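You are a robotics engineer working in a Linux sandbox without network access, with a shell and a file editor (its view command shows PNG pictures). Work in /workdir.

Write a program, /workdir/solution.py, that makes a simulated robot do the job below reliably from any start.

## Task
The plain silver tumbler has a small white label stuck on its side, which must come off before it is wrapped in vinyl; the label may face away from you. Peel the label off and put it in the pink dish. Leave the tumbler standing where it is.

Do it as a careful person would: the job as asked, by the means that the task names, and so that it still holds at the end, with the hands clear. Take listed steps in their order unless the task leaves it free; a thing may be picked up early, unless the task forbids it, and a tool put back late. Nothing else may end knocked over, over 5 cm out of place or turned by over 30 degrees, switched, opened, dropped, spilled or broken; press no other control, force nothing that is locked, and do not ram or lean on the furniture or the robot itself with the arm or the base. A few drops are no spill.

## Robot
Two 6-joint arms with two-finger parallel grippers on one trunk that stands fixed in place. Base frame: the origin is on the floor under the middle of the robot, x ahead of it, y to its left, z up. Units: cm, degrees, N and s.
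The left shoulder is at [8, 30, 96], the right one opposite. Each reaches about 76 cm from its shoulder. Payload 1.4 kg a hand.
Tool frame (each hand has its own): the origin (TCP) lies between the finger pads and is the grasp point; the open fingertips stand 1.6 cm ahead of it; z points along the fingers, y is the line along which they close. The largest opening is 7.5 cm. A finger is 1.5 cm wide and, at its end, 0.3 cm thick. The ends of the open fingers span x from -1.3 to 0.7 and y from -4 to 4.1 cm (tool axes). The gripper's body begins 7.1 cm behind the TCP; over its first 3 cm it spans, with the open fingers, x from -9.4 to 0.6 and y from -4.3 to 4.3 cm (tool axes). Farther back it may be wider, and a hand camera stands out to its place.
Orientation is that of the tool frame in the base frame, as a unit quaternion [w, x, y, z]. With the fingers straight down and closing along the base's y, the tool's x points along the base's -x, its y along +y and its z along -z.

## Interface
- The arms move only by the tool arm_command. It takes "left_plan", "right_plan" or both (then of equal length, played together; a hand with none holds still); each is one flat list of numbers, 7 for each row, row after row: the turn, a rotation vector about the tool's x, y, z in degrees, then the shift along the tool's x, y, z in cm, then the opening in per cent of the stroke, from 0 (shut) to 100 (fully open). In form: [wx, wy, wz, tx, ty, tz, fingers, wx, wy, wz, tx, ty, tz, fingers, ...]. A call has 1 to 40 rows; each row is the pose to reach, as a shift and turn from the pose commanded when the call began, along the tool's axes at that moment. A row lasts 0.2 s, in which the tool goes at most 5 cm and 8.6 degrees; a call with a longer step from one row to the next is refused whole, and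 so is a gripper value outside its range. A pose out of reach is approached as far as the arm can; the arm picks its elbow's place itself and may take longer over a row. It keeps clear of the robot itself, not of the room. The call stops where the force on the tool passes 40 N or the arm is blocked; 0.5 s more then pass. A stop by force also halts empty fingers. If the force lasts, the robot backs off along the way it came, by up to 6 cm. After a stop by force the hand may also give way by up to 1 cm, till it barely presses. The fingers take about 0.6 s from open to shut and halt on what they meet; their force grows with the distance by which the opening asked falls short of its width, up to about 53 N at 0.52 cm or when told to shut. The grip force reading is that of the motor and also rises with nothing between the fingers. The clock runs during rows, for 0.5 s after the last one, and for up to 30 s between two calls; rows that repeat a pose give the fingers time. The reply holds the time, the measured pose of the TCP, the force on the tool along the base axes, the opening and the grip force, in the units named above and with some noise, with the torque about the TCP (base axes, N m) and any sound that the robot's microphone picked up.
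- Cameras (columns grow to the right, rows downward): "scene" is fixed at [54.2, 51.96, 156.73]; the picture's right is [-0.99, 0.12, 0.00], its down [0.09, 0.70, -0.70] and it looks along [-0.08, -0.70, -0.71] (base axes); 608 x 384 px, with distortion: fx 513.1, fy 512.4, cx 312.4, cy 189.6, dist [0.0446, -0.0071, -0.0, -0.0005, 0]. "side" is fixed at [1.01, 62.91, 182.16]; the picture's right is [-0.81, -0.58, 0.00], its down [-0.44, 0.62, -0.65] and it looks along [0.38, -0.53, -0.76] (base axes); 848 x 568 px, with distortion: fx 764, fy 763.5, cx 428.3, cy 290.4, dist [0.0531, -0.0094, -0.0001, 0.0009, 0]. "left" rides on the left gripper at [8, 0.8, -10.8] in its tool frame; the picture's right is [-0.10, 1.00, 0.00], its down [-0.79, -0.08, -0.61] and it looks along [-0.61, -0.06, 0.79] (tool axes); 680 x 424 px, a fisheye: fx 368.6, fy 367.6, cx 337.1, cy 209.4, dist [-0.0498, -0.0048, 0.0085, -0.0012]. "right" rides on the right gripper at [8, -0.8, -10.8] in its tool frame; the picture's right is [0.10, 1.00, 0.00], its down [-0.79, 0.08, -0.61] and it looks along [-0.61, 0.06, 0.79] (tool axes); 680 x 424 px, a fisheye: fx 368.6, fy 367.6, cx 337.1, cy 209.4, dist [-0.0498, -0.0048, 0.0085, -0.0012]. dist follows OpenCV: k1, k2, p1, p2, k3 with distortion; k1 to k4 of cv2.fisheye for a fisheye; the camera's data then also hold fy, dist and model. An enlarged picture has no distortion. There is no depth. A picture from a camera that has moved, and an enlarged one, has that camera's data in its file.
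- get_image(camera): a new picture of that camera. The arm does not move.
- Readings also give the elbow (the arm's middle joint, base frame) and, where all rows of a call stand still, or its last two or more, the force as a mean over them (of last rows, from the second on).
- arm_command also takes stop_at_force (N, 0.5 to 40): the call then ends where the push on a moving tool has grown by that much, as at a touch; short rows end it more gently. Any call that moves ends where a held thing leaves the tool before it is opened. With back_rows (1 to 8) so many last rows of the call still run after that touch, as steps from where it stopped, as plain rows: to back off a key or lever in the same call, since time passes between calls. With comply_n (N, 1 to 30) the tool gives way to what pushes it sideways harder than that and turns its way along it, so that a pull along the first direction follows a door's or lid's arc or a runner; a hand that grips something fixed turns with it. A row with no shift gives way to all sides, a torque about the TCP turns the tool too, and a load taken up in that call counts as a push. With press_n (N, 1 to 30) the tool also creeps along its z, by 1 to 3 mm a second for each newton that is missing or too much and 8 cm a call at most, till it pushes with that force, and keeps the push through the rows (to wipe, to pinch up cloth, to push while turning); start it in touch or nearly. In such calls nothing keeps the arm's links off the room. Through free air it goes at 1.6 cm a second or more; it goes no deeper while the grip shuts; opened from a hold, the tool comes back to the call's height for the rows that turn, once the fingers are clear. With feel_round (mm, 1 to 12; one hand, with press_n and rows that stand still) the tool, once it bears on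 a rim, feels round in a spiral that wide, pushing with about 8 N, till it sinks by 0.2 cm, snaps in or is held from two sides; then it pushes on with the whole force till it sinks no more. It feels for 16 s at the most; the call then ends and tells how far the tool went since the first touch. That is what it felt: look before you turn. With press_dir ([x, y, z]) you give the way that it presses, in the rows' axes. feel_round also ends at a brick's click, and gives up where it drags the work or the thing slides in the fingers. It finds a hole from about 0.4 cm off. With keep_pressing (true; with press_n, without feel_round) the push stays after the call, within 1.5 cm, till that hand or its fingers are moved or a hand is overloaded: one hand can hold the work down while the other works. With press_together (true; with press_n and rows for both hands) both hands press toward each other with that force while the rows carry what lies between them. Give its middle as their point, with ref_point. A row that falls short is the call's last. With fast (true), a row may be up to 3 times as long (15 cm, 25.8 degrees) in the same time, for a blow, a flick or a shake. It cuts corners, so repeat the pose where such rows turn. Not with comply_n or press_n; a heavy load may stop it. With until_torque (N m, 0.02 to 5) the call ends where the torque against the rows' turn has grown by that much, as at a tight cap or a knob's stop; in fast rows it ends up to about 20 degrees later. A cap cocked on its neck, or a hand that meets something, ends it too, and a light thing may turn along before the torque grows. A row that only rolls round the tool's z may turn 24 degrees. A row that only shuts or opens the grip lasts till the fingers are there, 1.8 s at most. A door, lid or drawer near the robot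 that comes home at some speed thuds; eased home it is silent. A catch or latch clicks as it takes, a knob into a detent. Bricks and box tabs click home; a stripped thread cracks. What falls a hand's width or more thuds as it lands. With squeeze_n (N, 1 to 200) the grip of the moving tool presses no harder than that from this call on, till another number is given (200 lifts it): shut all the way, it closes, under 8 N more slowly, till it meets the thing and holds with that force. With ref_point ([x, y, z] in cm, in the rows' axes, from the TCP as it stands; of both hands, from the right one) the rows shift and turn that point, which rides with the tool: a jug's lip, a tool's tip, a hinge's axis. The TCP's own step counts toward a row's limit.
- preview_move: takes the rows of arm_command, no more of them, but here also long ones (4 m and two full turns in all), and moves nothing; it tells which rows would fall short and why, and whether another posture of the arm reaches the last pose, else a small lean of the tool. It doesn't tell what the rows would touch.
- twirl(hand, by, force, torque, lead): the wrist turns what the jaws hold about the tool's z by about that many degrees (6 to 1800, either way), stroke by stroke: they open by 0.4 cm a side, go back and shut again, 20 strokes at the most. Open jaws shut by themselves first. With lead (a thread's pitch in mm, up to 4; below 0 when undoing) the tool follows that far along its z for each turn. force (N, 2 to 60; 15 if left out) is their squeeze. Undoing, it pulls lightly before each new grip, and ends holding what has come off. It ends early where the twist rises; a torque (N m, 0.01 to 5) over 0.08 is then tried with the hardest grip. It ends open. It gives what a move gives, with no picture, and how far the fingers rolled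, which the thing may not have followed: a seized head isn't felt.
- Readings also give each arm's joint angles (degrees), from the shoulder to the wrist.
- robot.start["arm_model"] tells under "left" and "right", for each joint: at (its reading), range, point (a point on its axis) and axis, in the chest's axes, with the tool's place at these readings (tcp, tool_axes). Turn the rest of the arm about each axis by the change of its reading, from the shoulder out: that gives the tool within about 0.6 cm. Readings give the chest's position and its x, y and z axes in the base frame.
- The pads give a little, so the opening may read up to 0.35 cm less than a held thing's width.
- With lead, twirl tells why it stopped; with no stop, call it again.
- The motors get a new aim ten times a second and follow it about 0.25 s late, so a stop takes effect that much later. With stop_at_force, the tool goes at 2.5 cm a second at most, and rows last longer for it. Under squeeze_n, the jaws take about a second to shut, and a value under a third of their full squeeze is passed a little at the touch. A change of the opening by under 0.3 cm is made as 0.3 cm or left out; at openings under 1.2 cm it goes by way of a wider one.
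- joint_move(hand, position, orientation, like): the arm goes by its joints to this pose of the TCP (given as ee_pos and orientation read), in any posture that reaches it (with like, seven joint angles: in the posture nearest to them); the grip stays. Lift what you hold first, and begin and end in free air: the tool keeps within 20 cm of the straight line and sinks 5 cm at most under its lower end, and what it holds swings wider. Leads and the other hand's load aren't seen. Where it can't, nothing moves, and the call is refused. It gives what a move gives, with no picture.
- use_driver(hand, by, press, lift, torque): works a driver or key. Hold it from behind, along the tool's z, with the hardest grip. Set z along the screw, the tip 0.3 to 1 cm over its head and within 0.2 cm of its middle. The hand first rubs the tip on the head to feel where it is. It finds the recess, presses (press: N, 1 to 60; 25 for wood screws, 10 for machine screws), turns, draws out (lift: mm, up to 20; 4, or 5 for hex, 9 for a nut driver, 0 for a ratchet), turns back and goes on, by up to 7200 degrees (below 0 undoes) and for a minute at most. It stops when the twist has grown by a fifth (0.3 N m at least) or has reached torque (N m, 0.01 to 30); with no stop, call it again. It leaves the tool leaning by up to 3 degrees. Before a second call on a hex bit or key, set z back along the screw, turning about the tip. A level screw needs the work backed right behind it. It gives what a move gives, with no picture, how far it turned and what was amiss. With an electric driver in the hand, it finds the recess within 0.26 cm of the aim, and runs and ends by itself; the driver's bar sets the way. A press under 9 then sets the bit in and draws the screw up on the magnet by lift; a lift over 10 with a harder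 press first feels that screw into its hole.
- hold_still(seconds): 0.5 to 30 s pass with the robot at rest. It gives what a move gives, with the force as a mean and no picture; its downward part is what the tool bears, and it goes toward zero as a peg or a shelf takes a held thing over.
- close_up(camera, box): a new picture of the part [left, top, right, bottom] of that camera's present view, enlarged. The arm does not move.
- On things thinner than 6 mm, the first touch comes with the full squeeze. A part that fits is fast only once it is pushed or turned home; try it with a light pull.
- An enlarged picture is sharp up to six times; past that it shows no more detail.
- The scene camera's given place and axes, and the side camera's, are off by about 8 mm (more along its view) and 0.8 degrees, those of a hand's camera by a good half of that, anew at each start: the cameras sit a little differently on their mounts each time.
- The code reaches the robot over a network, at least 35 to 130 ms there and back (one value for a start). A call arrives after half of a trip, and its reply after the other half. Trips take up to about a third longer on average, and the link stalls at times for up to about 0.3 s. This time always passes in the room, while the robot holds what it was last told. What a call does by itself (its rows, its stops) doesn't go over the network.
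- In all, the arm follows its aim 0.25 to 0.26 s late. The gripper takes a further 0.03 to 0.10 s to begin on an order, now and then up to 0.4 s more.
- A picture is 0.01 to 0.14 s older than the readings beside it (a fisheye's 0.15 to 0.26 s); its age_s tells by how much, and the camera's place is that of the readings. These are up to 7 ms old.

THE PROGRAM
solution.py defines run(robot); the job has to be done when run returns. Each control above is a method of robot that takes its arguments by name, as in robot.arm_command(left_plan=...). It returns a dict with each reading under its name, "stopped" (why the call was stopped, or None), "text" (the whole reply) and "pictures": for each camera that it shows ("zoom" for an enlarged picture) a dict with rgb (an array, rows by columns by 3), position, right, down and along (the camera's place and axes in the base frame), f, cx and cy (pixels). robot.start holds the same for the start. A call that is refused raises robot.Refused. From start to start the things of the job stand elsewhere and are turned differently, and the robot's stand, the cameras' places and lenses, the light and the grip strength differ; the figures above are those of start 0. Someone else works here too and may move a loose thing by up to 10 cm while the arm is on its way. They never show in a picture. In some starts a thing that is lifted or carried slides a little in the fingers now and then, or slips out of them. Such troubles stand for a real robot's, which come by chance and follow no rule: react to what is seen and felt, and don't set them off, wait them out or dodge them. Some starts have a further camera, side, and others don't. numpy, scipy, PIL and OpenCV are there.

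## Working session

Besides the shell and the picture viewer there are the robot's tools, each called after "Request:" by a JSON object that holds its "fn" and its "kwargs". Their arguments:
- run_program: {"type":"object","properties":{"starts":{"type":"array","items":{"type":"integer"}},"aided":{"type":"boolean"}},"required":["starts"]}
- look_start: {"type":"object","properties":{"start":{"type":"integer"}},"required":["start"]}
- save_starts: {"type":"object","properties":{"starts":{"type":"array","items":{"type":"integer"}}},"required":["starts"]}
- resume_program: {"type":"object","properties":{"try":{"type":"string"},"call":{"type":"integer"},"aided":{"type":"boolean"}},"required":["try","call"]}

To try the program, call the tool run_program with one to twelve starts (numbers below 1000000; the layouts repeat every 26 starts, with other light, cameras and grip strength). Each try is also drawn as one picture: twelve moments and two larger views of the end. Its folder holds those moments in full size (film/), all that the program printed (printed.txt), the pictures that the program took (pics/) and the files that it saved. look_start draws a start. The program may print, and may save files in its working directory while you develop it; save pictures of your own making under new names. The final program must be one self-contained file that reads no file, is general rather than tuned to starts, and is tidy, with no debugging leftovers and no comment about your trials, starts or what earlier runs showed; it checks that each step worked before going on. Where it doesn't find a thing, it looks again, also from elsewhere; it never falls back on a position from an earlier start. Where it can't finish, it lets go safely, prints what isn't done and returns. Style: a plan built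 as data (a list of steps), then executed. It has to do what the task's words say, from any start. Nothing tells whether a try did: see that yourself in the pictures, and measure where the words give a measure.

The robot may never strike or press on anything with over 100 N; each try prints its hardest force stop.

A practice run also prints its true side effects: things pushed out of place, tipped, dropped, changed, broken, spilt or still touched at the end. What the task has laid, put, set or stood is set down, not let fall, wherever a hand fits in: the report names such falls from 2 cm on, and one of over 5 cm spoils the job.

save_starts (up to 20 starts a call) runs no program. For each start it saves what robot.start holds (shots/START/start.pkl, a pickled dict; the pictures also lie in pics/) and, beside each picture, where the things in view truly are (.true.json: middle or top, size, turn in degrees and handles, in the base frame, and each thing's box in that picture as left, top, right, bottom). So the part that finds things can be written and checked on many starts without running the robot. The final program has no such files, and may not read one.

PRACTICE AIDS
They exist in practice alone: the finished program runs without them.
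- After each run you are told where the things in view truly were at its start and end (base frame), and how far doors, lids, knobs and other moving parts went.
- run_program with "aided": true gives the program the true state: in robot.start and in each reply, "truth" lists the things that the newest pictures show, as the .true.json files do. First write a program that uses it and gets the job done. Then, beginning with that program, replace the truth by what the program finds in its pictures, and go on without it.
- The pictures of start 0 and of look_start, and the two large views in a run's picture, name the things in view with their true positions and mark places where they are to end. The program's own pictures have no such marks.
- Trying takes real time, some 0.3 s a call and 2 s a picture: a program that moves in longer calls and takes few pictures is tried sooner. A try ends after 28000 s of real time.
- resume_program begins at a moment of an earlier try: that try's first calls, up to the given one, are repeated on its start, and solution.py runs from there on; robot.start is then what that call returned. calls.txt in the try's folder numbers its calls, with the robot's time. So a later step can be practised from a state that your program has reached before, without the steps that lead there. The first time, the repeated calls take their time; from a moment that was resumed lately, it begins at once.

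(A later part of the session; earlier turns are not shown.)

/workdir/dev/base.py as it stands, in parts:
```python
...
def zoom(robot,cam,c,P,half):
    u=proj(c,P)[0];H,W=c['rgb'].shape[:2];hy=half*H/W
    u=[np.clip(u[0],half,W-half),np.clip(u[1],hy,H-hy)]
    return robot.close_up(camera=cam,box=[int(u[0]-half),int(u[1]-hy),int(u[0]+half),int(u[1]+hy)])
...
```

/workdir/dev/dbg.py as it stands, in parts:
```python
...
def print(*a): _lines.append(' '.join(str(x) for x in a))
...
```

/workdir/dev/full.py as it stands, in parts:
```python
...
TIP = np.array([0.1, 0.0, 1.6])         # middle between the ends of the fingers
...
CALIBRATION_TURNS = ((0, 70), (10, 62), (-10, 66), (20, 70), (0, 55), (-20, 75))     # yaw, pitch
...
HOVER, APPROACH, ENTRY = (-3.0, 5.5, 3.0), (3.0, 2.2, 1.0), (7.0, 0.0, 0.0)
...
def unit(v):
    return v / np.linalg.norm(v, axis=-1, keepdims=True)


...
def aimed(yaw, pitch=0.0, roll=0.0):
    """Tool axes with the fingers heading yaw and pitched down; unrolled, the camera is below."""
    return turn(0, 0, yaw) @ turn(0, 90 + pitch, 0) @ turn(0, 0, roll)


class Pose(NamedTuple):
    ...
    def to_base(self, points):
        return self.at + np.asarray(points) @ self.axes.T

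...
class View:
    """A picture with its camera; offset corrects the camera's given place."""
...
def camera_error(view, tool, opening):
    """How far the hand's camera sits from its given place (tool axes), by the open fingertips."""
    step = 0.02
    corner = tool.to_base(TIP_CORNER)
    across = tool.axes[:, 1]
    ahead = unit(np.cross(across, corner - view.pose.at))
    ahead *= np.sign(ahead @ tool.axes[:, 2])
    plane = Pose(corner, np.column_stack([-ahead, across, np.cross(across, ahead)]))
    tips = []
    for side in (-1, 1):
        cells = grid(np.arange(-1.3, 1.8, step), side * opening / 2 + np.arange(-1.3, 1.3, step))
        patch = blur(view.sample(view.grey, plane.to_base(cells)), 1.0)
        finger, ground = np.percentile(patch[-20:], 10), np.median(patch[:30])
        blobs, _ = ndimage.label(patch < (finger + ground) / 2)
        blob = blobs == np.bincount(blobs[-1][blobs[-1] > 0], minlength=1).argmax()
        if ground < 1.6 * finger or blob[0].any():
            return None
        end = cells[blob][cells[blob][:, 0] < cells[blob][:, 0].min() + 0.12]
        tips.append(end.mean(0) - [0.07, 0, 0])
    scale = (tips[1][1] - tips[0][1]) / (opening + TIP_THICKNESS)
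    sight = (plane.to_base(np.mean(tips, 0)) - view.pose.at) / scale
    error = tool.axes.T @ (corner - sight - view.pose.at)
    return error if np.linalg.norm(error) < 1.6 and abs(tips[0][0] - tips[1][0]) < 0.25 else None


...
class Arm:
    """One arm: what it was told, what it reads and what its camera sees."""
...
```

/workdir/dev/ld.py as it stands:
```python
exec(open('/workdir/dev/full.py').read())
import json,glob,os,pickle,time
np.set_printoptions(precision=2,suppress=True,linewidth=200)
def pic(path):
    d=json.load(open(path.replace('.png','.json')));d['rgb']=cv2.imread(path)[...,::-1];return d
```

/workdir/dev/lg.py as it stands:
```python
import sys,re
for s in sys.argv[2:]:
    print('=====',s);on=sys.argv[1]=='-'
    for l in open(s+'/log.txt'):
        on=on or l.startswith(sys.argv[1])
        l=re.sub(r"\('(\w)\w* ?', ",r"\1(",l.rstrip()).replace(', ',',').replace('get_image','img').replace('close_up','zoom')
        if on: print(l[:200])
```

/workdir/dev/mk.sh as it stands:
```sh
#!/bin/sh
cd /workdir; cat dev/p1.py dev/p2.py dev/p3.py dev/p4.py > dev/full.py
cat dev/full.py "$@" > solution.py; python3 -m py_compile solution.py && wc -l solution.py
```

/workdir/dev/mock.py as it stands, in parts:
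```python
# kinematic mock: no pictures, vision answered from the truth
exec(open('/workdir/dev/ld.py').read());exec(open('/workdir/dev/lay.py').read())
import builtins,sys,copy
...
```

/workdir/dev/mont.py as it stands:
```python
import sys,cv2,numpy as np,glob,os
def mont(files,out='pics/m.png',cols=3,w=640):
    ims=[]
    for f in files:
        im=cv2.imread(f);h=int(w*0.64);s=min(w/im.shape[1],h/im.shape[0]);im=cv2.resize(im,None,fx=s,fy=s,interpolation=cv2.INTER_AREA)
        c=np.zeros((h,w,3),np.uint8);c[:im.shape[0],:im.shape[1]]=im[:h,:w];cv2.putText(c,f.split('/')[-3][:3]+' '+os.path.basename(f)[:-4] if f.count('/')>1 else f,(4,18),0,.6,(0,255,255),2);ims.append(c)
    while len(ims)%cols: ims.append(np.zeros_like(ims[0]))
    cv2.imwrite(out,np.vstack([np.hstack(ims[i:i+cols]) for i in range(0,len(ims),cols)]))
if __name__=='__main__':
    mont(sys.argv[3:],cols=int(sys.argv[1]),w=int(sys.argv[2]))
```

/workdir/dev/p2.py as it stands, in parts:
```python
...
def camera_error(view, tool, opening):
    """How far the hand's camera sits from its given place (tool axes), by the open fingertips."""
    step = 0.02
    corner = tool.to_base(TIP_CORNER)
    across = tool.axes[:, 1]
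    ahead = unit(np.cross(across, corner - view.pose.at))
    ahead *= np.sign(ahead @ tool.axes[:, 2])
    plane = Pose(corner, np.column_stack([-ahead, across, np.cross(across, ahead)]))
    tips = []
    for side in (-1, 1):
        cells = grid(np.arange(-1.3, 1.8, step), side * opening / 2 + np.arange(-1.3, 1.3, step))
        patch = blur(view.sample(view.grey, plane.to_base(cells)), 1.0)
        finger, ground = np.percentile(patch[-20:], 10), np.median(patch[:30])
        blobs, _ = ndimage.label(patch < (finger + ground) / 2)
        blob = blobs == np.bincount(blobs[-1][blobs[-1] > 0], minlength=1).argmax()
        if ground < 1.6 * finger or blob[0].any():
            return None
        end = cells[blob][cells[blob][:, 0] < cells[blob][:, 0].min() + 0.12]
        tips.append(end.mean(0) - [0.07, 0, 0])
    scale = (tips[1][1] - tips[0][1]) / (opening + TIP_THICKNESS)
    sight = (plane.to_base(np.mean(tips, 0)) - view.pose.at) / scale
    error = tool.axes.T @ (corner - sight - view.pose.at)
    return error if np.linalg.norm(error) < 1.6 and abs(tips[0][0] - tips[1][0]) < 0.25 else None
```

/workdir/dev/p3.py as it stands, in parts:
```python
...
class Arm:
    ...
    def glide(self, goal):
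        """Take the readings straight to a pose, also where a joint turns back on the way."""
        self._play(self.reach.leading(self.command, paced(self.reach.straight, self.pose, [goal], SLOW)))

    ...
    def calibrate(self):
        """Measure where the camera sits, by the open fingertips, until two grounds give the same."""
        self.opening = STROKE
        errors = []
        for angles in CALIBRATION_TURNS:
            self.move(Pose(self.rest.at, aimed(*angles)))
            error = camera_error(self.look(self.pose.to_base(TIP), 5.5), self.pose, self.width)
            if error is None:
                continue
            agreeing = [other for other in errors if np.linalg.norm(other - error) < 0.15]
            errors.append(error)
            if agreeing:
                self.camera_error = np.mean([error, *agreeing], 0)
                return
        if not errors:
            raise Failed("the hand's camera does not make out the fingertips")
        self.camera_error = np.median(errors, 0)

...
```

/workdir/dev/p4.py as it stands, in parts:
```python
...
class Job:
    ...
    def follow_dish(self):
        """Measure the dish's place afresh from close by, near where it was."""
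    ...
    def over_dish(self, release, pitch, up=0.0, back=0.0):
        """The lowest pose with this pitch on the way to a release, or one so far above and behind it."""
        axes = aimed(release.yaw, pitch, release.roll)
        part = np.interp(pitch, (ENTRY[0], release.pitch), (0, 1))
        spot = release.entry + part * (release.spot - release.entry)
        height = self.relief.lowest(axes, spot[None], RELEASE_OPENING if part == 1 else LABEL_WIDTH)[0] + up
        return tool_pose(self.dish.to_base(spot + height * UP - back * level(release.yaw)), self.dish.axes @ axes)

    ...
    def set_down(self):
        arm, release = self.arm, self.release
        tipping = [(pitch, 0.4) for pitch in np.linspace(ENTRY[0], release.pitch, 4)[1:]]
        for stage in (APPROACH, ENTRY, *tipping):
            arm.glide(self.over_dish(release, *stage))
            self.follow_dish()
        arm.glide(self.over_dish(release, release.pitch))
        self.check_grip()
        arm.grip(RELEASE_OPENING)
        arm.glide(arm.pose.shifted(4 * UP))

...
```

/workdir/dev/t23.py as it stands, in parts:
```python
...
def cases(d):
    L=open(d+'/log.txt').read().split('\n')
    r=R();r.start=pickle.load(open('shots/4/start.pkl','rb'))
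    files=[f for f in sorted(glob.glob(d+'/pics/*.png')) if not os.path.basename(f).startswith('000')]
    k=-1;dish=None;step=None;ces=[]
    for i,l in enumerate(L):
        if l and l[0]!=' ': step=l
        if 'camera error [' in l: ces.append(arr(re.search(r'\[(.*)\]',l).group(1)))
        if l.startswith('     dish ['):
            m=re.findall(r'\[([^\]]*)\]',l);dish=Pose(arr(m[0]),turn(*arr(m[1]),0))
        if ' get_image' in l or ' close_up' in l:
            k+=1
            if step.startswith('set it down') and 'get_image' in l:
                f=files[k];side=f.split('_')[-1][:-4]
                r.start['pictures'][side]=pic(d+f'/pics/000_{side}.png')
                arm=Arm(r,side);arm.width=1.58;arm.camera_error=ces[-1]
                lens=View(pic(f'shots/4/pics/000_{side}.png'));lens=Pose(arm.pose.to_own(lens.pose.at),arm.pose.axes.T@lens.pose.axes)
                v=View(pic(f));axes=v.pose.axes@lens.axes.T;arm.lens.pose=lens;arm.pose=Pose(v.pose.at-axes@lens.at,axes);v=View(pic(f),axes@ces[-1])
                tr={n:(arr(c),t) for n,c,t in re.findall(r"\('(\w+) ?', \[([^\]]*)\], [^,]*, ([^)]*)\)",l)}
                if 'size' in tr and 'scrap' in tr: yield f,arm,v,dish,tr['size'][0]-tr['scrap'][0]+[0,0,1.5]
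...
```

View /workdir/pics/m.png

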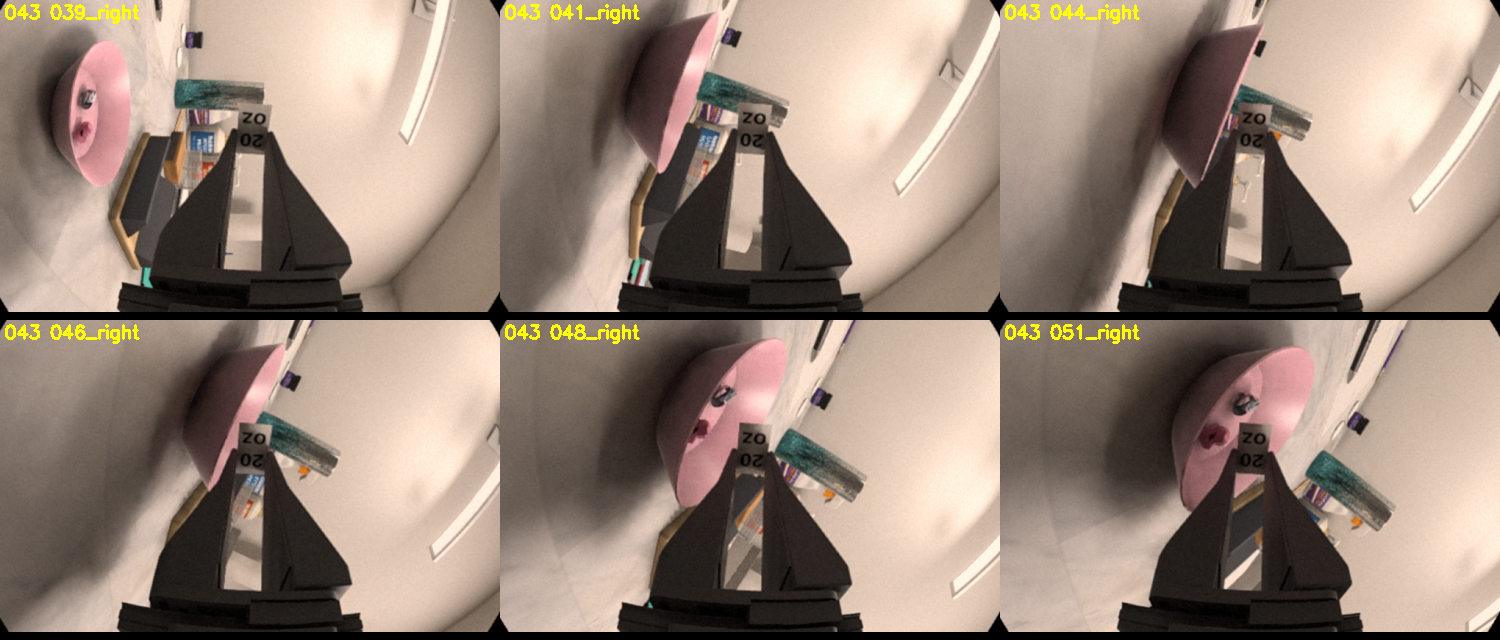

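```bash
cd /workdir && python3 - <<'EOF'
def sub(f,a,b):
    s=open(f).read();assert s.count(a)==1,(f,a,s.count(a));open(f,'w').write(s.replace(a,b))
sub('dev/p4.py','''        tipping = [(pitch, 0.4) for pitch in np.linspace(ENTRY[0], release.pitch, 4)[1:]]
        for stage in (APPROACH, ENTRY, *tipping):
            arm.glide(self.over_dish(release, *stage))
            self.follow_dish()
''','''        arm.glide(self.over_dish(release, *APPROACH))
        self.follow_dish()
        arm.glide(self.over_dish(release, *ENTRY))
        for pitch in np.linspace(ENTRY[0], release.pitch, 4)[1:]:
            arm.glide(self.over_dish(release, pitch, 0.4))
            self.follow_dish()
''')
EOF
dev/mk.sh dev/dbg.py
```

```text
1221 solution.py
```

Request:
{"fn": "run_program", "kwargs": {"starts": [1040,1041,1042,1043,1044,1045,1046,1047,1048,1049,1050,1051]}}

```text
start 1040: the program ran to its end; ended at 83 s after 47 calls; force stops 0; side effects: none; picture: runs/044_start1040/film.png
truly, at the start (base frame, cm): size label middle [63.3, 10.0, 95.0], turned -90.0 degrees; scrap dish middle [51.8, -9.0, 81.5], turned -112.0 degrees; vinyl wad middle [51.3, -10.4, 81.1], turned -112.0 degrees; vinyl wad middle [52.3, -8.0, 81.0], turned -112.0 degrees; blank tumbler middle [67.0, 10.0, 90.2], turned -180.0 degrees; vinyl squeegee middle [74.0, -40.1, 80.5], turned -82.0 degrees; resin ball middle [75.2, 47.9, 82.3], turned -90.0 degrees; tumbler cradle middle [79.5, -27.0, 82.1], turned -90.0 degrees; vinyl overhang middle [79.2, 20.1, 83.6], its own corners [[78.7, 20.2, 80.0], [78.7, 20.2, 80.0], [79.6, 19.9, 80.0], [79.6, 19.9, 80.0]], 39% lying open; paint brush middle [79.5, -48.0, 80.4], turned -2.0 degrees
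truly, at the end (base frame, cm): size label middle [50.6, -7.4, 80.4], turned 169.0 degrees; scrap dish middle [51.8, -9.0, 81.5], turned -112.0 degrees; vinyl wad middle [51.3, -10.4, 81.1], turned -112.0 degrees; vinyl wad middle [52.3, -8.0, 81.0], turned -112.0 degrees; blank tumbler middle [67.0, 10.0, 90.2], turned -180.0 degrees; vinyl squeegee middle [74.0, -40.1, 80.5], turned -82.0 degrees; tumbler cradle middle [79.5, -27.0, 82.1], turned -90.0 degrees; resin ball middle [75.2, 47.9, 82.3], turned -90.0 degrees; vinyl overhang middle [79.2, 20.1, 83.6], its own corners [[78.7, 20.2, 80.0], [78.7, 20.2, 80.0], [79.6, 19.9, 80.0], [79.6, 19.9, 80.0]], 39% lying open; paint brush middle [79.5, -48.0, 80.4], turned -2.0 degrees

start 1041: the program ran to its end; ended at 87 s after 49 calls; force stops 0; side effects: none; picture: runs/044_start1041/film.png
truly, at the start (base frame, cm): size label middle [68.3, 5.0, 95.0], turned -90.0 degrees; scrap dish middle [66.6, -22.8, 81.5], turned -40.0 degrees; vinyl wad middle [65.8, -22.0, 81.0], turned -40.0 degrees; vinyl wad middle [67.8, -23.7, 81.1], turned -40.0 degrees; blank tumbler middle [72.0, 5.0, 90.2], turned -180.0 degrees; vinyl squeegee middle [79.0, -45.1, 80.5], turned -82.0 degrees; resin ball middle [80.2, 42.9, 82.3], turned -90.0 degrees
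truly, at the end (base frame, cm): size label middle [64.4, -22.6, 80.4], turned -166.0 degrees; scrap dish middle [66.6, -22.8, 81.5], turned -40.0 degrees; vinyl wad middle [65.8, -22.0, 81.0], turned -40.0 degrees; vinyl wad middle [67.8, -23.7, 81.1], turned -40.0 degrees; blank tumbler middle [72.0, 5.0, 90.2], turned -180.0 degrees; resin ball middle [80.2, 42.9, 82.3], turned -90.0 degrees
truly, parts that move: weeding pen button slides from 0 (shut) to 5 (open) mm: -0 at the start, -0 to -0 on the way, -0 at the end

start 1042: the program ran to its end; ended at 79 s after 47 calls; force stops 0; side effects: none; picture: runs/044_start1042/film.png
truly, at the start (base frame, cm): size label middle [68.3, 5.0, 95.0], turned -90.0 degrees; scrap dish middle [77.4, -12.9, 81.5], turned 147.0 degrees; blank tumbler middle [72.0, 5.0, 90.2], turned -180.0 degrees; vinyl wad middle [76.1, -12.1, 81.1], turned 147.0 degrees; vinyl wad middle [78.3, -13.6, 81.0], turned 147.0 degrees; resin ball middle [80.2, 42.9, 82.3], turned -90.0 degrees; vinyl squeegee middle [79.0, -45.1, 80.5], turned -82.0 degrees
truly, at the end (base frame, cm): size label middle [76.5, -14.0, 81.0], turned -37.0 degrees; scrap dish middle [77.0, -13.0, 81.5], turned 147.0 degrees; blank tumbler middle [72.1, 4.9, 90.2], turned -179.0 degrees; resin ball middle [80.2, 42.9, 82.3], turned -90.0 degrees; vinyl wad middle [76.2, -12.0, 81.1], turned 141.0 degrees
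truly, parts that move: weeding pen button slides from 0 (shut) to 5 (open) mm: -0 at the start, -0 to -0 on the way, -0 at the end

start 1043: the program ran to its end; ended at 80 s after 49 calls; force stops 0; side effects: none; picture: runs/044_start1043/film.png
truly, at the start (base frame, cm): size label middle [68.3, 0.0, 95.0], turned -90.0 degrees; scrap dish middle [60.1, -23.7, 81.5], turned -160.0 degrees; vinyl wad middle [58.7, -24.2, 81.1], turned -160.0 degrees; vinyl wad middle [61.2, -23.4, 81.0], turned -160.0 degrees; resin ball middle [80.2, 37.9, 82.3], turned -90.0 degrees; blank tumbler middle [72.0, 0.0, 90.2], turned -180.0 degrees
truly, at the end (base frame, cm): size label middle [59.8, -21.9, 80.4], turned -43.0 degrees; scrap dish middle [60.2, -23.4, 81.5], turned -158.0 degrees; vinyl wad middle [58.8, -24.0, 81.1], turned -158.0 degrees; vinyl wad middle [61.2, -23.0, 81.0], turned -157.0 degrees; resin ball middle [80.2, 37.9, 82.3], turned -90.0 degrees; blank tumbler middle [72.0, 0.0, 90.2], turned -180.0 degrees
truly, parts that move: weeding pen button slides from 0 (shut) to 5 (open) mm: -0 at the start, -0 to -0 on the way, -0 at the end
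  trouble: stopped in row 4 (right hand): the held thing left the tool; the commanded pose is now the measured

start 1044: the program ran to its end; ended at 80 s after 47 calls; force stops 0; side effects: none; picture: runs/044_start1044/film.png
truly, at the start (base frame, cm): size label middle [68.3, 10.0, 95.0], turned -90.0 degrees; scrap dish middle [77.2, -10.0, 81.5], turned -131.0 degrees; blank tumbler middle [72.0, 10.0, 90.2], turned -180.0 degrees; vinyl squeegee middle [79.0, -40.1, 80.5], turned -82.0 degrees; vinyl wad middle [76.3, -11.1, 81.1], turned -131.0 degrees; vinyl wad middle [78.0, -9.2, 81.0], turned -131.0 degrees; resin ball middle [80.2, 47.9, 82.3], turned -90.0 degrees
truly, at the end (base frame, cm): size label middle [77.6, -10.5, 80.9], turned -142.0 degrees; scrap dish middle [77.2, -10.0, 81.5], turned -131.0 degrees; blank tumbler middle [72.3, 10.1, 90.2], turned 180.0 degrees; resin ball middle [80.2, 47.9, 82.3], turned -90.0 degrees
truly, parts that move: weeding pen button slides from 0 (shut) to 5 (open) mm: -0 at the start, -0 to -0 on the way, -0 at the end

start 1045: the program ran to its end; ended at 73 s after 47 calls; force stops 0; side effects: none; picture: runs/044_start1045/film.png
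truly, at the start (base frame, cm): size label middle [68.3, 0.0, 95.0], turned -90.0 degrees; scrap dish middle [60.4, -5.5, 81.5], turned -87.0 degrees; vinyl wad middle [60.5, -7.0, 81.1], turned -87.0 degrees; vinyl wad middle [60.4, -4.4, 81.0], turned -87.0 degrees; resin ball middle [80.2, 37.9, 82.3], turned -90.0 degrees; blank tumbler middle [72.0, 0.0, 90.2], turned -180.0 degrees
truly, at the end (base frame, cm): size label middle [58.9, -6.4, 80.4], turned -22.0 degrees; scrap dish middle [60.4, -5.5, 81.5], turned -87.0 degrees; vinyl wad middle [60.5, -7.0, 81.1], turned -87.0 degrees; vinyl wad middle [60.4, -4.4, 81.0], turned -87.0 degrees; blank tumbler middle [72.0, 0.0, 90.2], turned -180.0 degrees; resin ball middle [80.2, 37.9, 82.3], turned -90.0 degrees
truly, parts that move: weeding pen button slides from 0 (shut) to 5 (open) mm: -0 at the start, -0 to -0 on the way, -0 at the end

start 1046: the program ran to its end; ended at 76 s after 47 calls; force stops 0; side effects: none; picture: runs/044_start1046/film.png
truly, at the start (base frame, cm): size label middle [73.3, 10.0, 95.0], turned -90.0 degrees; scrap dish middle [64.3, 2.1, 81.5], turned -26.0 degrees; vinyl wad middle [63.3, 2.6, 81.0], turned -26.0 degrees; vinyl wad middle [65.6, 1.5, 81.1], turned -26.0 degrees; blank tumbler middle [77.0, 10.0, 90.2], turned -180.0 degrees
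truly, at the end (base frame, cm): size label middle [63.2, 1.1, 81.1], turned -15.0 degrees; scrap dish middle [64.3, 2.1, 81.5], turned -25.0 degrees; vinyl wad middle [63.5, 2.5, 81.0], turned -26.0 degrees; vinyl wad middle [65.7, 1.5, 81.1], turned -25.0 degrees; blank tumbler middle [77.0, 10.0, 90.2], turned 179.0 degrees

start 1047: the program ran to its end; ended at 81 s after 47 calls; force stops 0; side effects: none; picture: runs/044_start1047/film.png
truly, at the start (base frame, cm): size label middle [68.3, 10.0, 95.0], turned -90.0 degrees; scrap dish middle [59.9, -6.2, 81.5], turned 14.0 degrees; vinyl wad middle [58.8, -6.4, 81.0], turned 14.0 degrees; vinyl wad middle [61.3, -5.8, 81.1], turned 14.0 degrees; blank tumbler middle [72.0, 10.0, 90.2], turned -180.0 degrees; vinyl squeegee middle [79.0, -40.1, 80.5], turned -82.0 degrees; resin ball middle [80.2, 47.9, 82.3], turned -90.0 degrees
truly, at the end (base frame, cm): size label middle [60.3, -4.5, 80.4], turned 134.0 degrees; scrap dish middle [60.0, -6.2, 81.5], turned 14.0 degrees; vinyl wad middle [58.9, -6.4, 81.0], turned 14.0 degrees; vinyl wad middle [61.4, -5.8, 81.1], turned 14.0 degrees; blank tumbler middle [72.0, 10.0, 90.2], turned -179.0 degrees; vinyl squeegee middle [79.0, -40.1, 80.5], turned -82.0 degrees
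truly, parts that move: weeding pen button slides from 0 (shut) to 5 (open) mm: -0 at the start, -0 to -0 on the way, -0 at the end

start 1048: the program ran to its end; ended at 75 s after 47 calls; force stops 0; side effects: none; picture: runs/044_start1048/film.png
truly, at the start (base frame, cm): size label middle [68.3, 5.0, 95.0], turned -90.0 degrees; scrap dish middle [76.2, -17.0, 81.5], turned -119.0 degrees; vinyl wad middle [75.5, -18.3, 81.1], turned -119.0 degrees; vinyl wad middle [76.8, -16.1, 81.0], turned -119.0 degrees; blank tumbler middle [72.0, 5.0, 90.2], turned -180.0 degrees; resin ball middle [80.2, 42.9, 82.3], turned -90.0 degrees; vinyl squeegee middle [79.0, -45.1, 80.5], turned -82.0 degrees
truly, at the end (base frame, cm): size label middle [75.0, -15.9, 80.4], turned -6.0 degrees; scrap dish middle [76.3, -17.0, 81.5], turned -119.0 degrees; blank tumbler middle [72.1, 5.0, 90.2], turned -180.0 degrees; vinyl wad middle [75.6, -18.3, 81.1], turned -119.0 degrees; resin ball middle [80.2, 42.9, 82.3], turned -90.0 degrees; vinyl wad middle [76.9, -16.1, 81.0], turned -119.0 degrees
truly, parts that move: weeding pen button slides from 0 (shut) to 5 (open) mm: -0 at the start, -0 to -0 on the way, -0 at the end

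start 1049: the program ran to its end; ended at 77 s after 47 calls; force stops 0; side effects: none; picture: runs/044_start1049/film.png
truly, at the start (base frame, cm): size label middle [68.3, 5.0, 95.0], turned -90.0 degrees; scrap dish middle [73.5, -15.3, 81.5], turned 21.0 degrees; vinyl wad middle [72.5, -15.6, 81.0], turned 21.0 degrees; vinyl wad middle [74.9, -14.7, 81.1], turned 21.0 degrees; blank tumbler middle [72.0, 5.0, 90.2], turned -180.0 degrees; vinyl squeegee middle [79.0, -45.1, 80.5], turned -82.0 degrees; resin ball middle [80.2, 42.9, 82.3], turned -90.0 degrees
truly, at the end (base frame, cm): size label middle [75.0, -16.5, 81.1], turned 9.0 degrees; scrap dish middle [73.6, -15.3, 81.5], turned 21.0 degrees; vinyl wad middle [72.5, -15.6, 81.0], turned 21.0 degrees; blank tumbler middle [72.0, 5.0, 90.2], turned 180.0 degrees; vinyl wad middle [74.9, -14.7, 81.1], turned 21.0 degrees; resin ball middle [80.2, 42.9, 82.3], turned -90.0 degrees
truly, parts that move: weeding pen button slides from 0 (shut) to 5 (open) mm: -0 at the start, -0 to -0 on the way, -0 at the end

start 1050: the program ran to its end; ended at 76 s after 47 calls; force stops 0; side effects: none; picture: runs/044_start1050/film.png
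truly, at the start (base frame, cm): size label middle [68.3, 5.0, 95.0], turned -90.0 degrees; scrap dish middle [57.7, -5.9, 81.5], turned -112.0 degrees; vinyl wad middle [57.2, -7.3, 81.1], turned -112.0 degrees; vinyl wad middle [58.2, -4.9, 81.0], turned -112.0 degrees; blank tumbler middle [72.0, 5.0, 90.2], turned -180.0 degrees; resin ball middle [80.2, 42.9, 82.3], turned -90.0 degrees; vinyl squeegee middle [79.0, -45.1, 80.5], turned -82.0 degrees
truly, at the end (base frame, cm): size label middle [56.7, -4.5, 80.4], turned -19.0 degrees; scrap dish middle [57.7, -5.9, 81.5], turned -112.0 degrees; vinyl wad middle [57.2, -7.2, 81.1], turned -112.0 degrees; vinyl wad middle [58.3, -4.9, 81.0], turned -110.0 degrees; blank tumbler middle [72.0, 5.0, 90.2], turned 180.0 degrees; vinyl squeegee middle [79.0, -45.1, 80.5], turned -82.0 degrees
truly, parts that move: weeding pen button slides from 0 (shut) to 5 (open) mm: -0 at the start, -0 to -0 on the way, -0 at the end

start 1051: the program ran to its end; ended at 65 s after 51 calls; force stops 0; side effects: none; picture: runs/044_start1051/film.png
truly, at the start (base frame, cm): size label middle [73.3, 0.0, 95.0], turned -90.0 degrees; scrap dish middle [58.7, -8.5, 81.5], turned -152.0 degrees; vinyl wad middle [57.4, -9.2, 81.1], turned -152.0 degrees; vinyl wad middle [59.7, -8.0, 81.0], turned -152.0 degrees
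truly, at the end (base frame, cm): size label middle [73.3, 0.0, 95.0], turned -90.0 degrees; scrap dish middle [58.7, -8.5, 81.5], turned -152.0 degrees; vinyl wad middle [57.4, -9.2, 81.1], turned -152.0 degrees; vinyl wad middle [59.7, -8.0, 81.0], turned -152.0 degrees
  trouble: the hand's camera does not make out the fingertips
  trouble: the hand's camera does not make out the fingertips
  trouble: the hand's camera does not make out the fingertips
Not done: look into the dish; find the label; set the fingertips beside the label; pinch the label; peel it of
```

```bash
cd /workdir && A=($(ls runs/044_start1051/pics/*zoom.png)); python3 dev/mont.py 4 380 ${A[@]:0:6} runs/044_start1051/pics/000_left.png runs/044_start1051/pics/000_right.png; python3 dev/lg.py 'set it' runs/044_start1043 | cut -c1-140 | head -24; grep -h 'camera error' runs/044_*/log.txt | sed 's/ *camera error//' | tr '\n' ' '
```

```text
===== runs/044_start1043
set it down in the dish
  #32 t=54.8 right [56.96,-22.52,86.41] w=1.55  []
     glide miss [-0.06  0.04 -0.11] [ 0.02 -0.18 -0.39]
     tip [-3.94  0.65  7.54] moved [ 0.15 -0.21 -0.01]
  #34 t=57.1 right [58.01,-23.05,83.87] w=1.55  []
     glide miss [-0.06  0.1  -0.15] [-0.13 -0.18 -0.21]
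  #35 t=59.1 right [58.88,-22.73,83.97] w=1.55  []
     glide miss [-0.03 -0.    0.  ] [ 0.08  0.16 -0.26]
     tip [-1.58  0.78  4.77] moved [-0.56 -0.3  -0.23]
  #37 t=61.2 right [59.2,-22.68,82.86] w=1.55  []
     glide miss [-0.1  -0.   -0.14] [-0.35  0.13 -0.2 ]
     tip [-0.81  1.08  3.2 ] moved [-0.7  -0.15  0.06]
  #39 t=63.3 right [59.47,-22.51,82.54] w=1.55  []
     glide miss [-0.19  0.   -0.1 ] [-0.25  0.07  0.08]
     tip [-0.35  1.47  2.3 ] moved [-0.54 -0.07  0.29]
  #41 t=65.2 right [59.04,-22.57,82.32] w=0.0 stopped in row 4 (right hand): the held thing left the tool; the commanded pose is now the mea
  trouble: stopped in row 4 (right hand): the held thing left the tool; the commanded pose is now the measured one
  #42 t=67.2 right [59.05,-22.56,82.34] w=2.99  []
  #43 t=70.6 right [59.02,-22.64,88.22] w=2.99  []
     glide miss [-0.03 -0.08 -0.12] [-0.15  0.05 -0.  ]
see that it lies in the dish
  #44 t=74.0 right [59.34,-24.18,95.36] w=2.99  []
     dish [ 60.17 -23.18  78.66] tilt [2.74 2.27] tip [-0.33 -0.25 15.58] pitch 44 low 3.10 plan [-2.8  0. ] [-0.7  1.4] [-23.  60. -75.] sp
 [-0.27  0.12  0.77]  [-0.26  0.09  0.79]  None  [ 0.22 -0.22 -0.5 ]  [ 0.19 -0.26 -0.45]  [-0.52 -0.07  0.33]  [-0.5  -0.1   0.35]  [-0.04  0.45  0.68]  None  [-0.06  0.43  0.66]  [ 0.15 -0.28 -0.26]  [ 0.08 -0.24 -0.25]  [ 0.47  0.37 -0.44]  [ 0.45  0.36 -0.41]  [-0.21 -0.06 -0.27]  [-0.24 -0.1  -0.26]  [-0.16  0.32  0.42]  [-0.15  0.3   0.42]  [-0.34 -0.29  0.13]  [-0.4  -0.32  0.12]  [ 0.2  -0.26  0.19]  [ 0.2  -0.24  0.18]  [-0.07  0.15  0.25]  [-0.1   0.16  0.24]  None  None  None  None  None  None  None  None  None  None  None  None  None  None  None  None  None  None 
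```

View /workdir/pics/m.png

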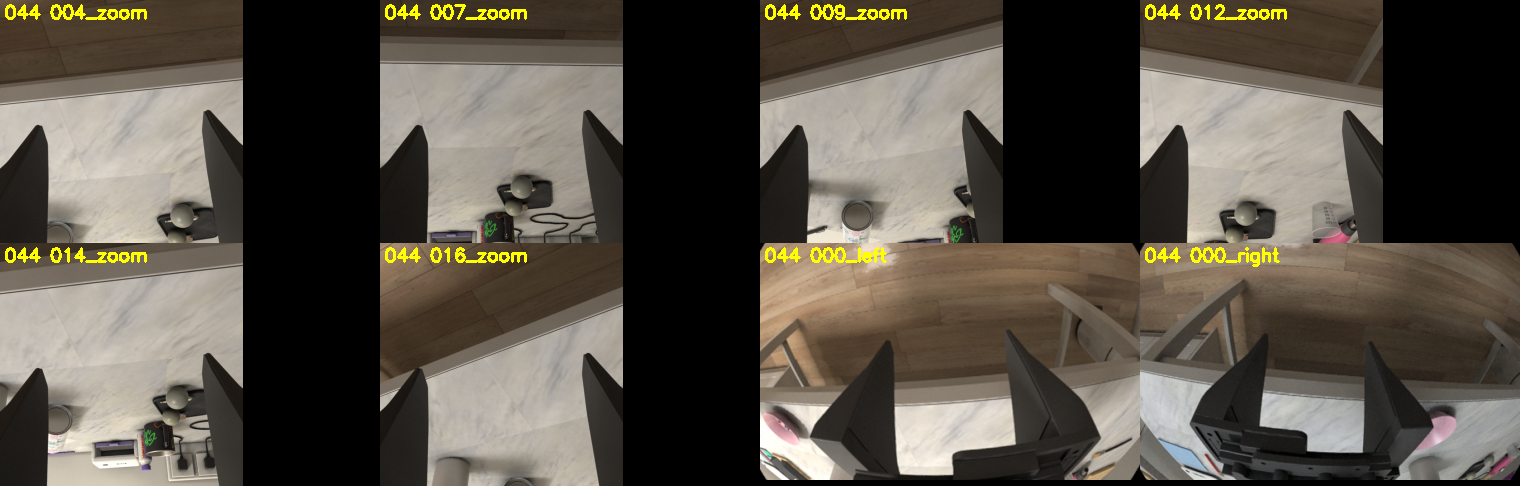

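```bash
cd /workdir && cat > dev/t26.py <<'EOF'
src=open('/workdir/dev/full.py').read().replace("    return error if np.linalg.norm(error) < 1.6 and","    global LAST; LAST=(error,tips[0][0]-tips[1][0],scale,np.array(tips)[:,:2]-[[0,-opening/2],[0,opening/2]])\n    return error if np.linalg.norm(error) < 1.6 and")
open('/tmp/full2.py','w').write(src)
exec(open('/workdir/dev/ld.py').read().replace('/workdir/dev/full.py','/tmp/full2.py'))
import sys,re
class R: pass
r=R();r.start=pickle.load(open('shots/4/start.pkl','rb'))
def f(d):
    global LAST
    L=open(d+'/log.txt').read();side=re.search(r't=\S+ (left|right)',L).group(1);lens=Arm(r,side).lens.pose;out=[]
    n=min(6,len(re.findall('camera error',L)))
    for z in sorted(glob.glob(d+'/pics/*zoom.png'))[:n]:
        p=pic(z);v=View(p)
        # the tool's pose: from the commanded turn and the camera's place
        axes=aimed(*CALIBRATION_TURNS[len(out)]);tool=Pose(v.pose.at-axes@lens.at,axes)
        LAST=None;camera_error(v,tool,7.5)
        out.append('-' if LAST is None else '%.2f/%.2f/%.2f'%(np.linalg.norm(LAST[0]),LAST[1],np.abs(LAST[3]).max()))
    return ' '.join([d[5:],side[0],*out])
from multiprocessing import Pool
print('\n'.join(Pool(4).map(f,sorted(sum([glob.glob(a) for a in sys.argv[1:]],[])))))
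EOF
OMP_NUM_THREADS=1 timeout 500 python3 dev/t26.py 'runs/044_*' 'runs/035_*' 'runs/036_*' 'runs/040_*'
```

```text
035_start13 r 0.70/-0.06/0.61 0.59/-0.08/0.53
035_start19 l 0.85/0.07/0.66 0.80/0.06/0.59
035_start26 l 0.75/-0.02/0.67 2.85/-1.50/0.89
035_start27 r 0.67/0.07/0.58 0.59/0.06/0.49
035_start3 r 1.63/1.60/1.66 1.60/-0.10/1.17 1.17/0.10/0.76
035_start31 l 0.98/-0.04/0.58 0.99/-0.06/0.58
035_start32 l 0.48/0.04/0.66 0.56/0.02/0.75
035_start4 r 0.17/0.02/0.31 0.24/0.01/0.24
036_start30 r 0.66/0.00/0.62 0.64/0.02/0.66
036_start34 r 0.67/0.06/0.67 0.64/-0.00/0.61
036_start36 l 0.43/-0.02/0.41 0.30/-0.02/0.31
036_start37 l 1.22/0.01/0.76 1.19/-0.02/0.66
036_start40 r 0.35/0.04/0.37 0.35/-0.00/0.37
036_start41 l 1.44/-0.05/1.16 1.39/-0.02/1.11
036_start42 r 0.92/-0.00/0.27 1.45/-0.04/0.32 0.94/-0.02/0.26
036_start43 l 1.11/0.02/0.88 1.08/0.00/0.87
040_start37 l 1.21/0.04/0.77 1.19/-0.02/0.78
040_start41 l 1.42/-0.06/1.15 1.41/-0.04/1.14
040_start43 l 1.12/0.00/0.87 1.09/-0.02/0.91
040_start44 r 0.40/0.04/0.55 0.53/0.01/0.61 0.65/-0.02/0.62
040_start46 r 0.49/0.02/0.41 0.71/0.18/0.55 0.39/-0.02/0.46
040_start47 r 0.98/0.06/0.69 1.02/0.02/0.81
040_start50 l 1.02/0.00/0.48 1.03/-1.24/0.98
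040_start51 l 0.65/0.06/0.64 0.56/0.02/0.51
040_start54 r 0.27/-0.01/0.25 0.29/-0.06/0.29
040_start56 r 0.67/-0.00/0.62 0.67/0.02/0.59 0.83/-0.02/0.80
040_start60 r 0.78/0.08/0.56 0.76/0.04/0.63
040_start66 r 0.23/-0.04/0.28 0.25/-0.04/0.33
044_start1040 l 0.92/-0.07/0.49 0.90/-0.02/0.54
044_start1041 r 3.52/0.12/1.02 0.61/0.02/0.21 0.64/-0.02/0.36
044_start1042 r 0.64/-0.02/0.51 0.55/-0.08/0.40
044_start1043 r 2.11/1.56/1.67 1.42/-0.16/1.14 0.80/0.02/0.61
044_start1044 r 0.53/-0.05/0.54 0.44/-0.04/0.41
044_start1045 l 0.78/0.02/0.33 0.82/0.00/0.41
044_start1046 l 0.72/-0.04/0.69 0.63/-0.04/0.61
044_start1047 l 0.46/-0.07/0.40 0.47/-0.08/0.47
044_start1048 r 0.79/0.10/0.78 0.69/0.02/0.74
044_start1049 r 0.41/-0.08/0.58 0.39/-0.10/0.56
044_start1050 l 0.52/0.00/0.43 0.41/-0.02/0.31
044_start1051 l 1.72/0.04/0.74 1.72/0.02/0.70 1.65/0.08/0.80 1.67/0.08/0.79 1.70/0.07/0.71 -
```

```bash
cd /workdir && cp dev/full.py /tmp/full_old.py && python3 - <<'EOF'
def sub(f,a,b):
    s=open(f).read();assert s.count(a)==1,(f,a,s.count(a));open(f,'w').write(s.replace(a,b))
sub('dev/p2.py','np.arange(-1.3, 1.8, step), side * opening / 2 + np.arange(-1.3, 1.3, step))','np.arange(-2.1, 2.6, step), side * opening / 2 + np.arange(-2.1, 2.1, step))')
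sub('dev/p2.py','finger, ground = np.percentile(patch[-20:], 10), np.median(patch[:30])','finger, ground = np.percentile(patch[-20:], 10), np.percentile(patch, 75)')
sub('dev/p2.py','np.linalg.norm(error) < 1.6 and','np.linalg.norm(error) < 3 and')
sub('dev/p3.py','self.pose.to_base(TIP), 5.5)','self.pose.to_base(TIP), 6.5)')
EOF
dev/mk.sh dev/dbg.py; cat > dev/t27.py <<'EOF'
exec(open('/tmp/full_old.py').read());old=camera_error
exec(open('/workdir/dev/ld.py').read())
import sys,re
class R: pass
r=R();r.start=pickle.load(open('shots/4/start.pkl','rb'))
def f(d):
    rng=np.random.default_rng(1)
    L=open(d+'/log.txt').read();side=re.search(r't=\S+ (left|right)',L).group(1);lens=Arm(r,side).lens.pose;out=[]
    n=min(6,len(re.findall('camera error',L)))
    for z in sorted(glob.glob(d+'/pics/*zoom.png'))[:n]:
        p=pic(z);v=View(p);axes=aimed(*CALIBRATION_TURNS[len(out)]);tool=Pose(v.pose.at-axes@lens.at,axes)
        a,b=old(v,tool,7.5),camera_error(v,tool,7.5);ok=0
        if b is not None:
            for k in range(6):
                e=1.8*unit(rng.normal(size=3));c=camera_error(View(p,axes@(b-e)),tool,7.5);ok+=c is not None and np.linalg.norm(c-e)<.15
        out.append(('-' if a is None else 'o')+('-' if b is None else 'n')+('' if a is None or b is None else '%.2f'%np.linalg.norm(a-b))+('' if b is None else '/%d'%ok))
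    return ' '.join([d[5:].replace('start',''),*out])
from multiprocessing import Pool
print(' | '.join(Pool(4).map(f,sorted(sum([glob.glob(a) for a in sys.argv[1:]],[])))))
EOF
OMP_NUM_THREADS=1 timeout 500 python3 dev/t27.py 'runs/044_*' 'runs/035_*' 'runs/036_*' 'runs/040_*'
```

```text
1221 solution.py
035_13 on0.00/6 on0.00/6 | 035_19 on0.01/4 on0.01/6 | 035_26 on0.00/4 -n/6 | 035_27 on0.01/4 on0.00/6 | 035_3 -n/3 on0.83/5 on0.01/5 | 035_31 on0.00/6 on0.00/5 | 035_32 on0.00/4 on0.00/5 | 035_4 on0.01/6 on0.00/4 | 036_30 on0.00/6 on0.00/5 | 036_34 on0.00/5 on0.00/6 | 036_36 on0.00/6 on0.00/6 | 036_37 on0.00/6 on0.00/5 | 036_40 on0.00/4 on0.00/6 | 036_41 on0.00/4 on0.01/4 | 036_42 on0.01/4 on0.00/2 on0.00/4 | 036_43 on0.00/5 on0.00/6 | 040_37 on0.00/6 on0.00/5 | 040_41 on0.01/4 on0.01/4 | 040_43 on0.00/5 on0.00/6 | 040_44 on0.00/5 on0.14/6 on0.01/3 | 040_46 on0.00/5 on0.05/6 on0.00/2 | 040_47 on0.01/4 on0.00/6 | 040_50 on0.01/4 -n/6 | 040_51 on0.01/6 on0.00/5 | 040_54 on0.00/4 on0.00/6 | 040_56 on0.00/6 on0.00/3 on0.00/3 | 040_60 on0.01/6 on0.00/6 | 040_66 on0.01/4 on0.00/6 | 044_1040 on0.01/4 on0.01/6 | 044_1041 -- on0.01/6 on0.02/6 | 044_1042 on0.00/4 on0.00/6 | 044_1043 -n/3 on0.72/6 on0.01/5 | 044_1044 on0.00/6 on0.00/4 | 044_1045 on0.01/6 on0.00/5 | 044_1046 on0.00/5 o- | 044_1047 on0.00/4 on0.00/5 | 044_1048 on0.00/6 on0.00/6 | 044_1049 on0.01/4 on0.00/6 | 044_1050 on0.00/6 on0.00/5 | 044_1051 -n/6 -n/4 -n/3 -n/6 -n/5 --
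```

```bash
cd /workdir && cat > dev/t28.py <<'EOF'
exec(open('/workdir/dev/t27.py').read().split('def f(d)')[0])
for d in ['035_start3','044_start1043','035_start26','040_start50','044_start1046','044_start1051','036_start42']:
    d='runs/'+d;L=open(d+'/log.txt').read();side=re.search(r't=\S+ (left|right)',L).group(1);lens=Arm(r,side).lens.pose;out=[]
    for z in sorted(glob.glob(d+'/pics/*zoom.png'))[:min(6,len(re.findall('camera error',L)))]:
        p=pic(z);v=View(p);axes=aimed(*CALIBRATION_TURNS[len(out)]);tool=Pose(v.pose.at-axes@lens.at,axes);out.append(camera_error(v,tool,7.5))
    print(d[5:],*out,'  logged',*re.findall('camera error (.*)',L)[:3])
EOF
python3 dev/t28.py; python3 dev/mont.py 4 380 $(ls runs/044_start1043/pics/*zoom.png | head -3) $(ls runs/044_start1046/pics/*zoom.png | head -2) $(ls runs/036_start42/pics/*zoom.png | head -3)
```

```text
035_start3 [-0.47  0.41  0.94] [-1.16  0.83  1.97] [-0.23  0.33  1.09]   logged [-0.31  0.67  1.06] None [-0.28  0.68  1.03]
044_start1043 [-0.24  0.44  0.62] [-0.99  0.83  1.7 ] [-0.06  0.29  0.74]   logged [-0.04  0.45  0.68] None [-0.06  0.43  0.66]
035_start26 [-0.59 -0.35 -0.29] [-0.54 -0.31 -0.26]   logged [-0.13 -0.27 -0.06] [-0.16 -0.26 -0.08]
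040_start50 [-0.72 -0.1   0.72] [-0.72 -0.08  0.72]   logged [-0.29 -0.12  0.93] [-0.31 -0.1   0.9 ]
044_start1046 [-0.51 -0.22 -0.46] None   logged [-0.21 -0.06 -0.27] [-0.24 -0.1  -0.26]
044_start1051 [-1.3  -0.18  1.1 ] [-1.32 -0.05  1.11] [-1.1  -0.24  1.21] [-1.1   0.03  1.25] [-1.25 -0.15  1.14] None   logged None None None
036_start42 [ 0.52  0.16 -0.75] [ 0.85  0.05 -1.17] [ 0.69  0.05 -0.64]   logged [ 0.8   0.14 -0.78] None [ 0.81  0.15 -0.79]
```

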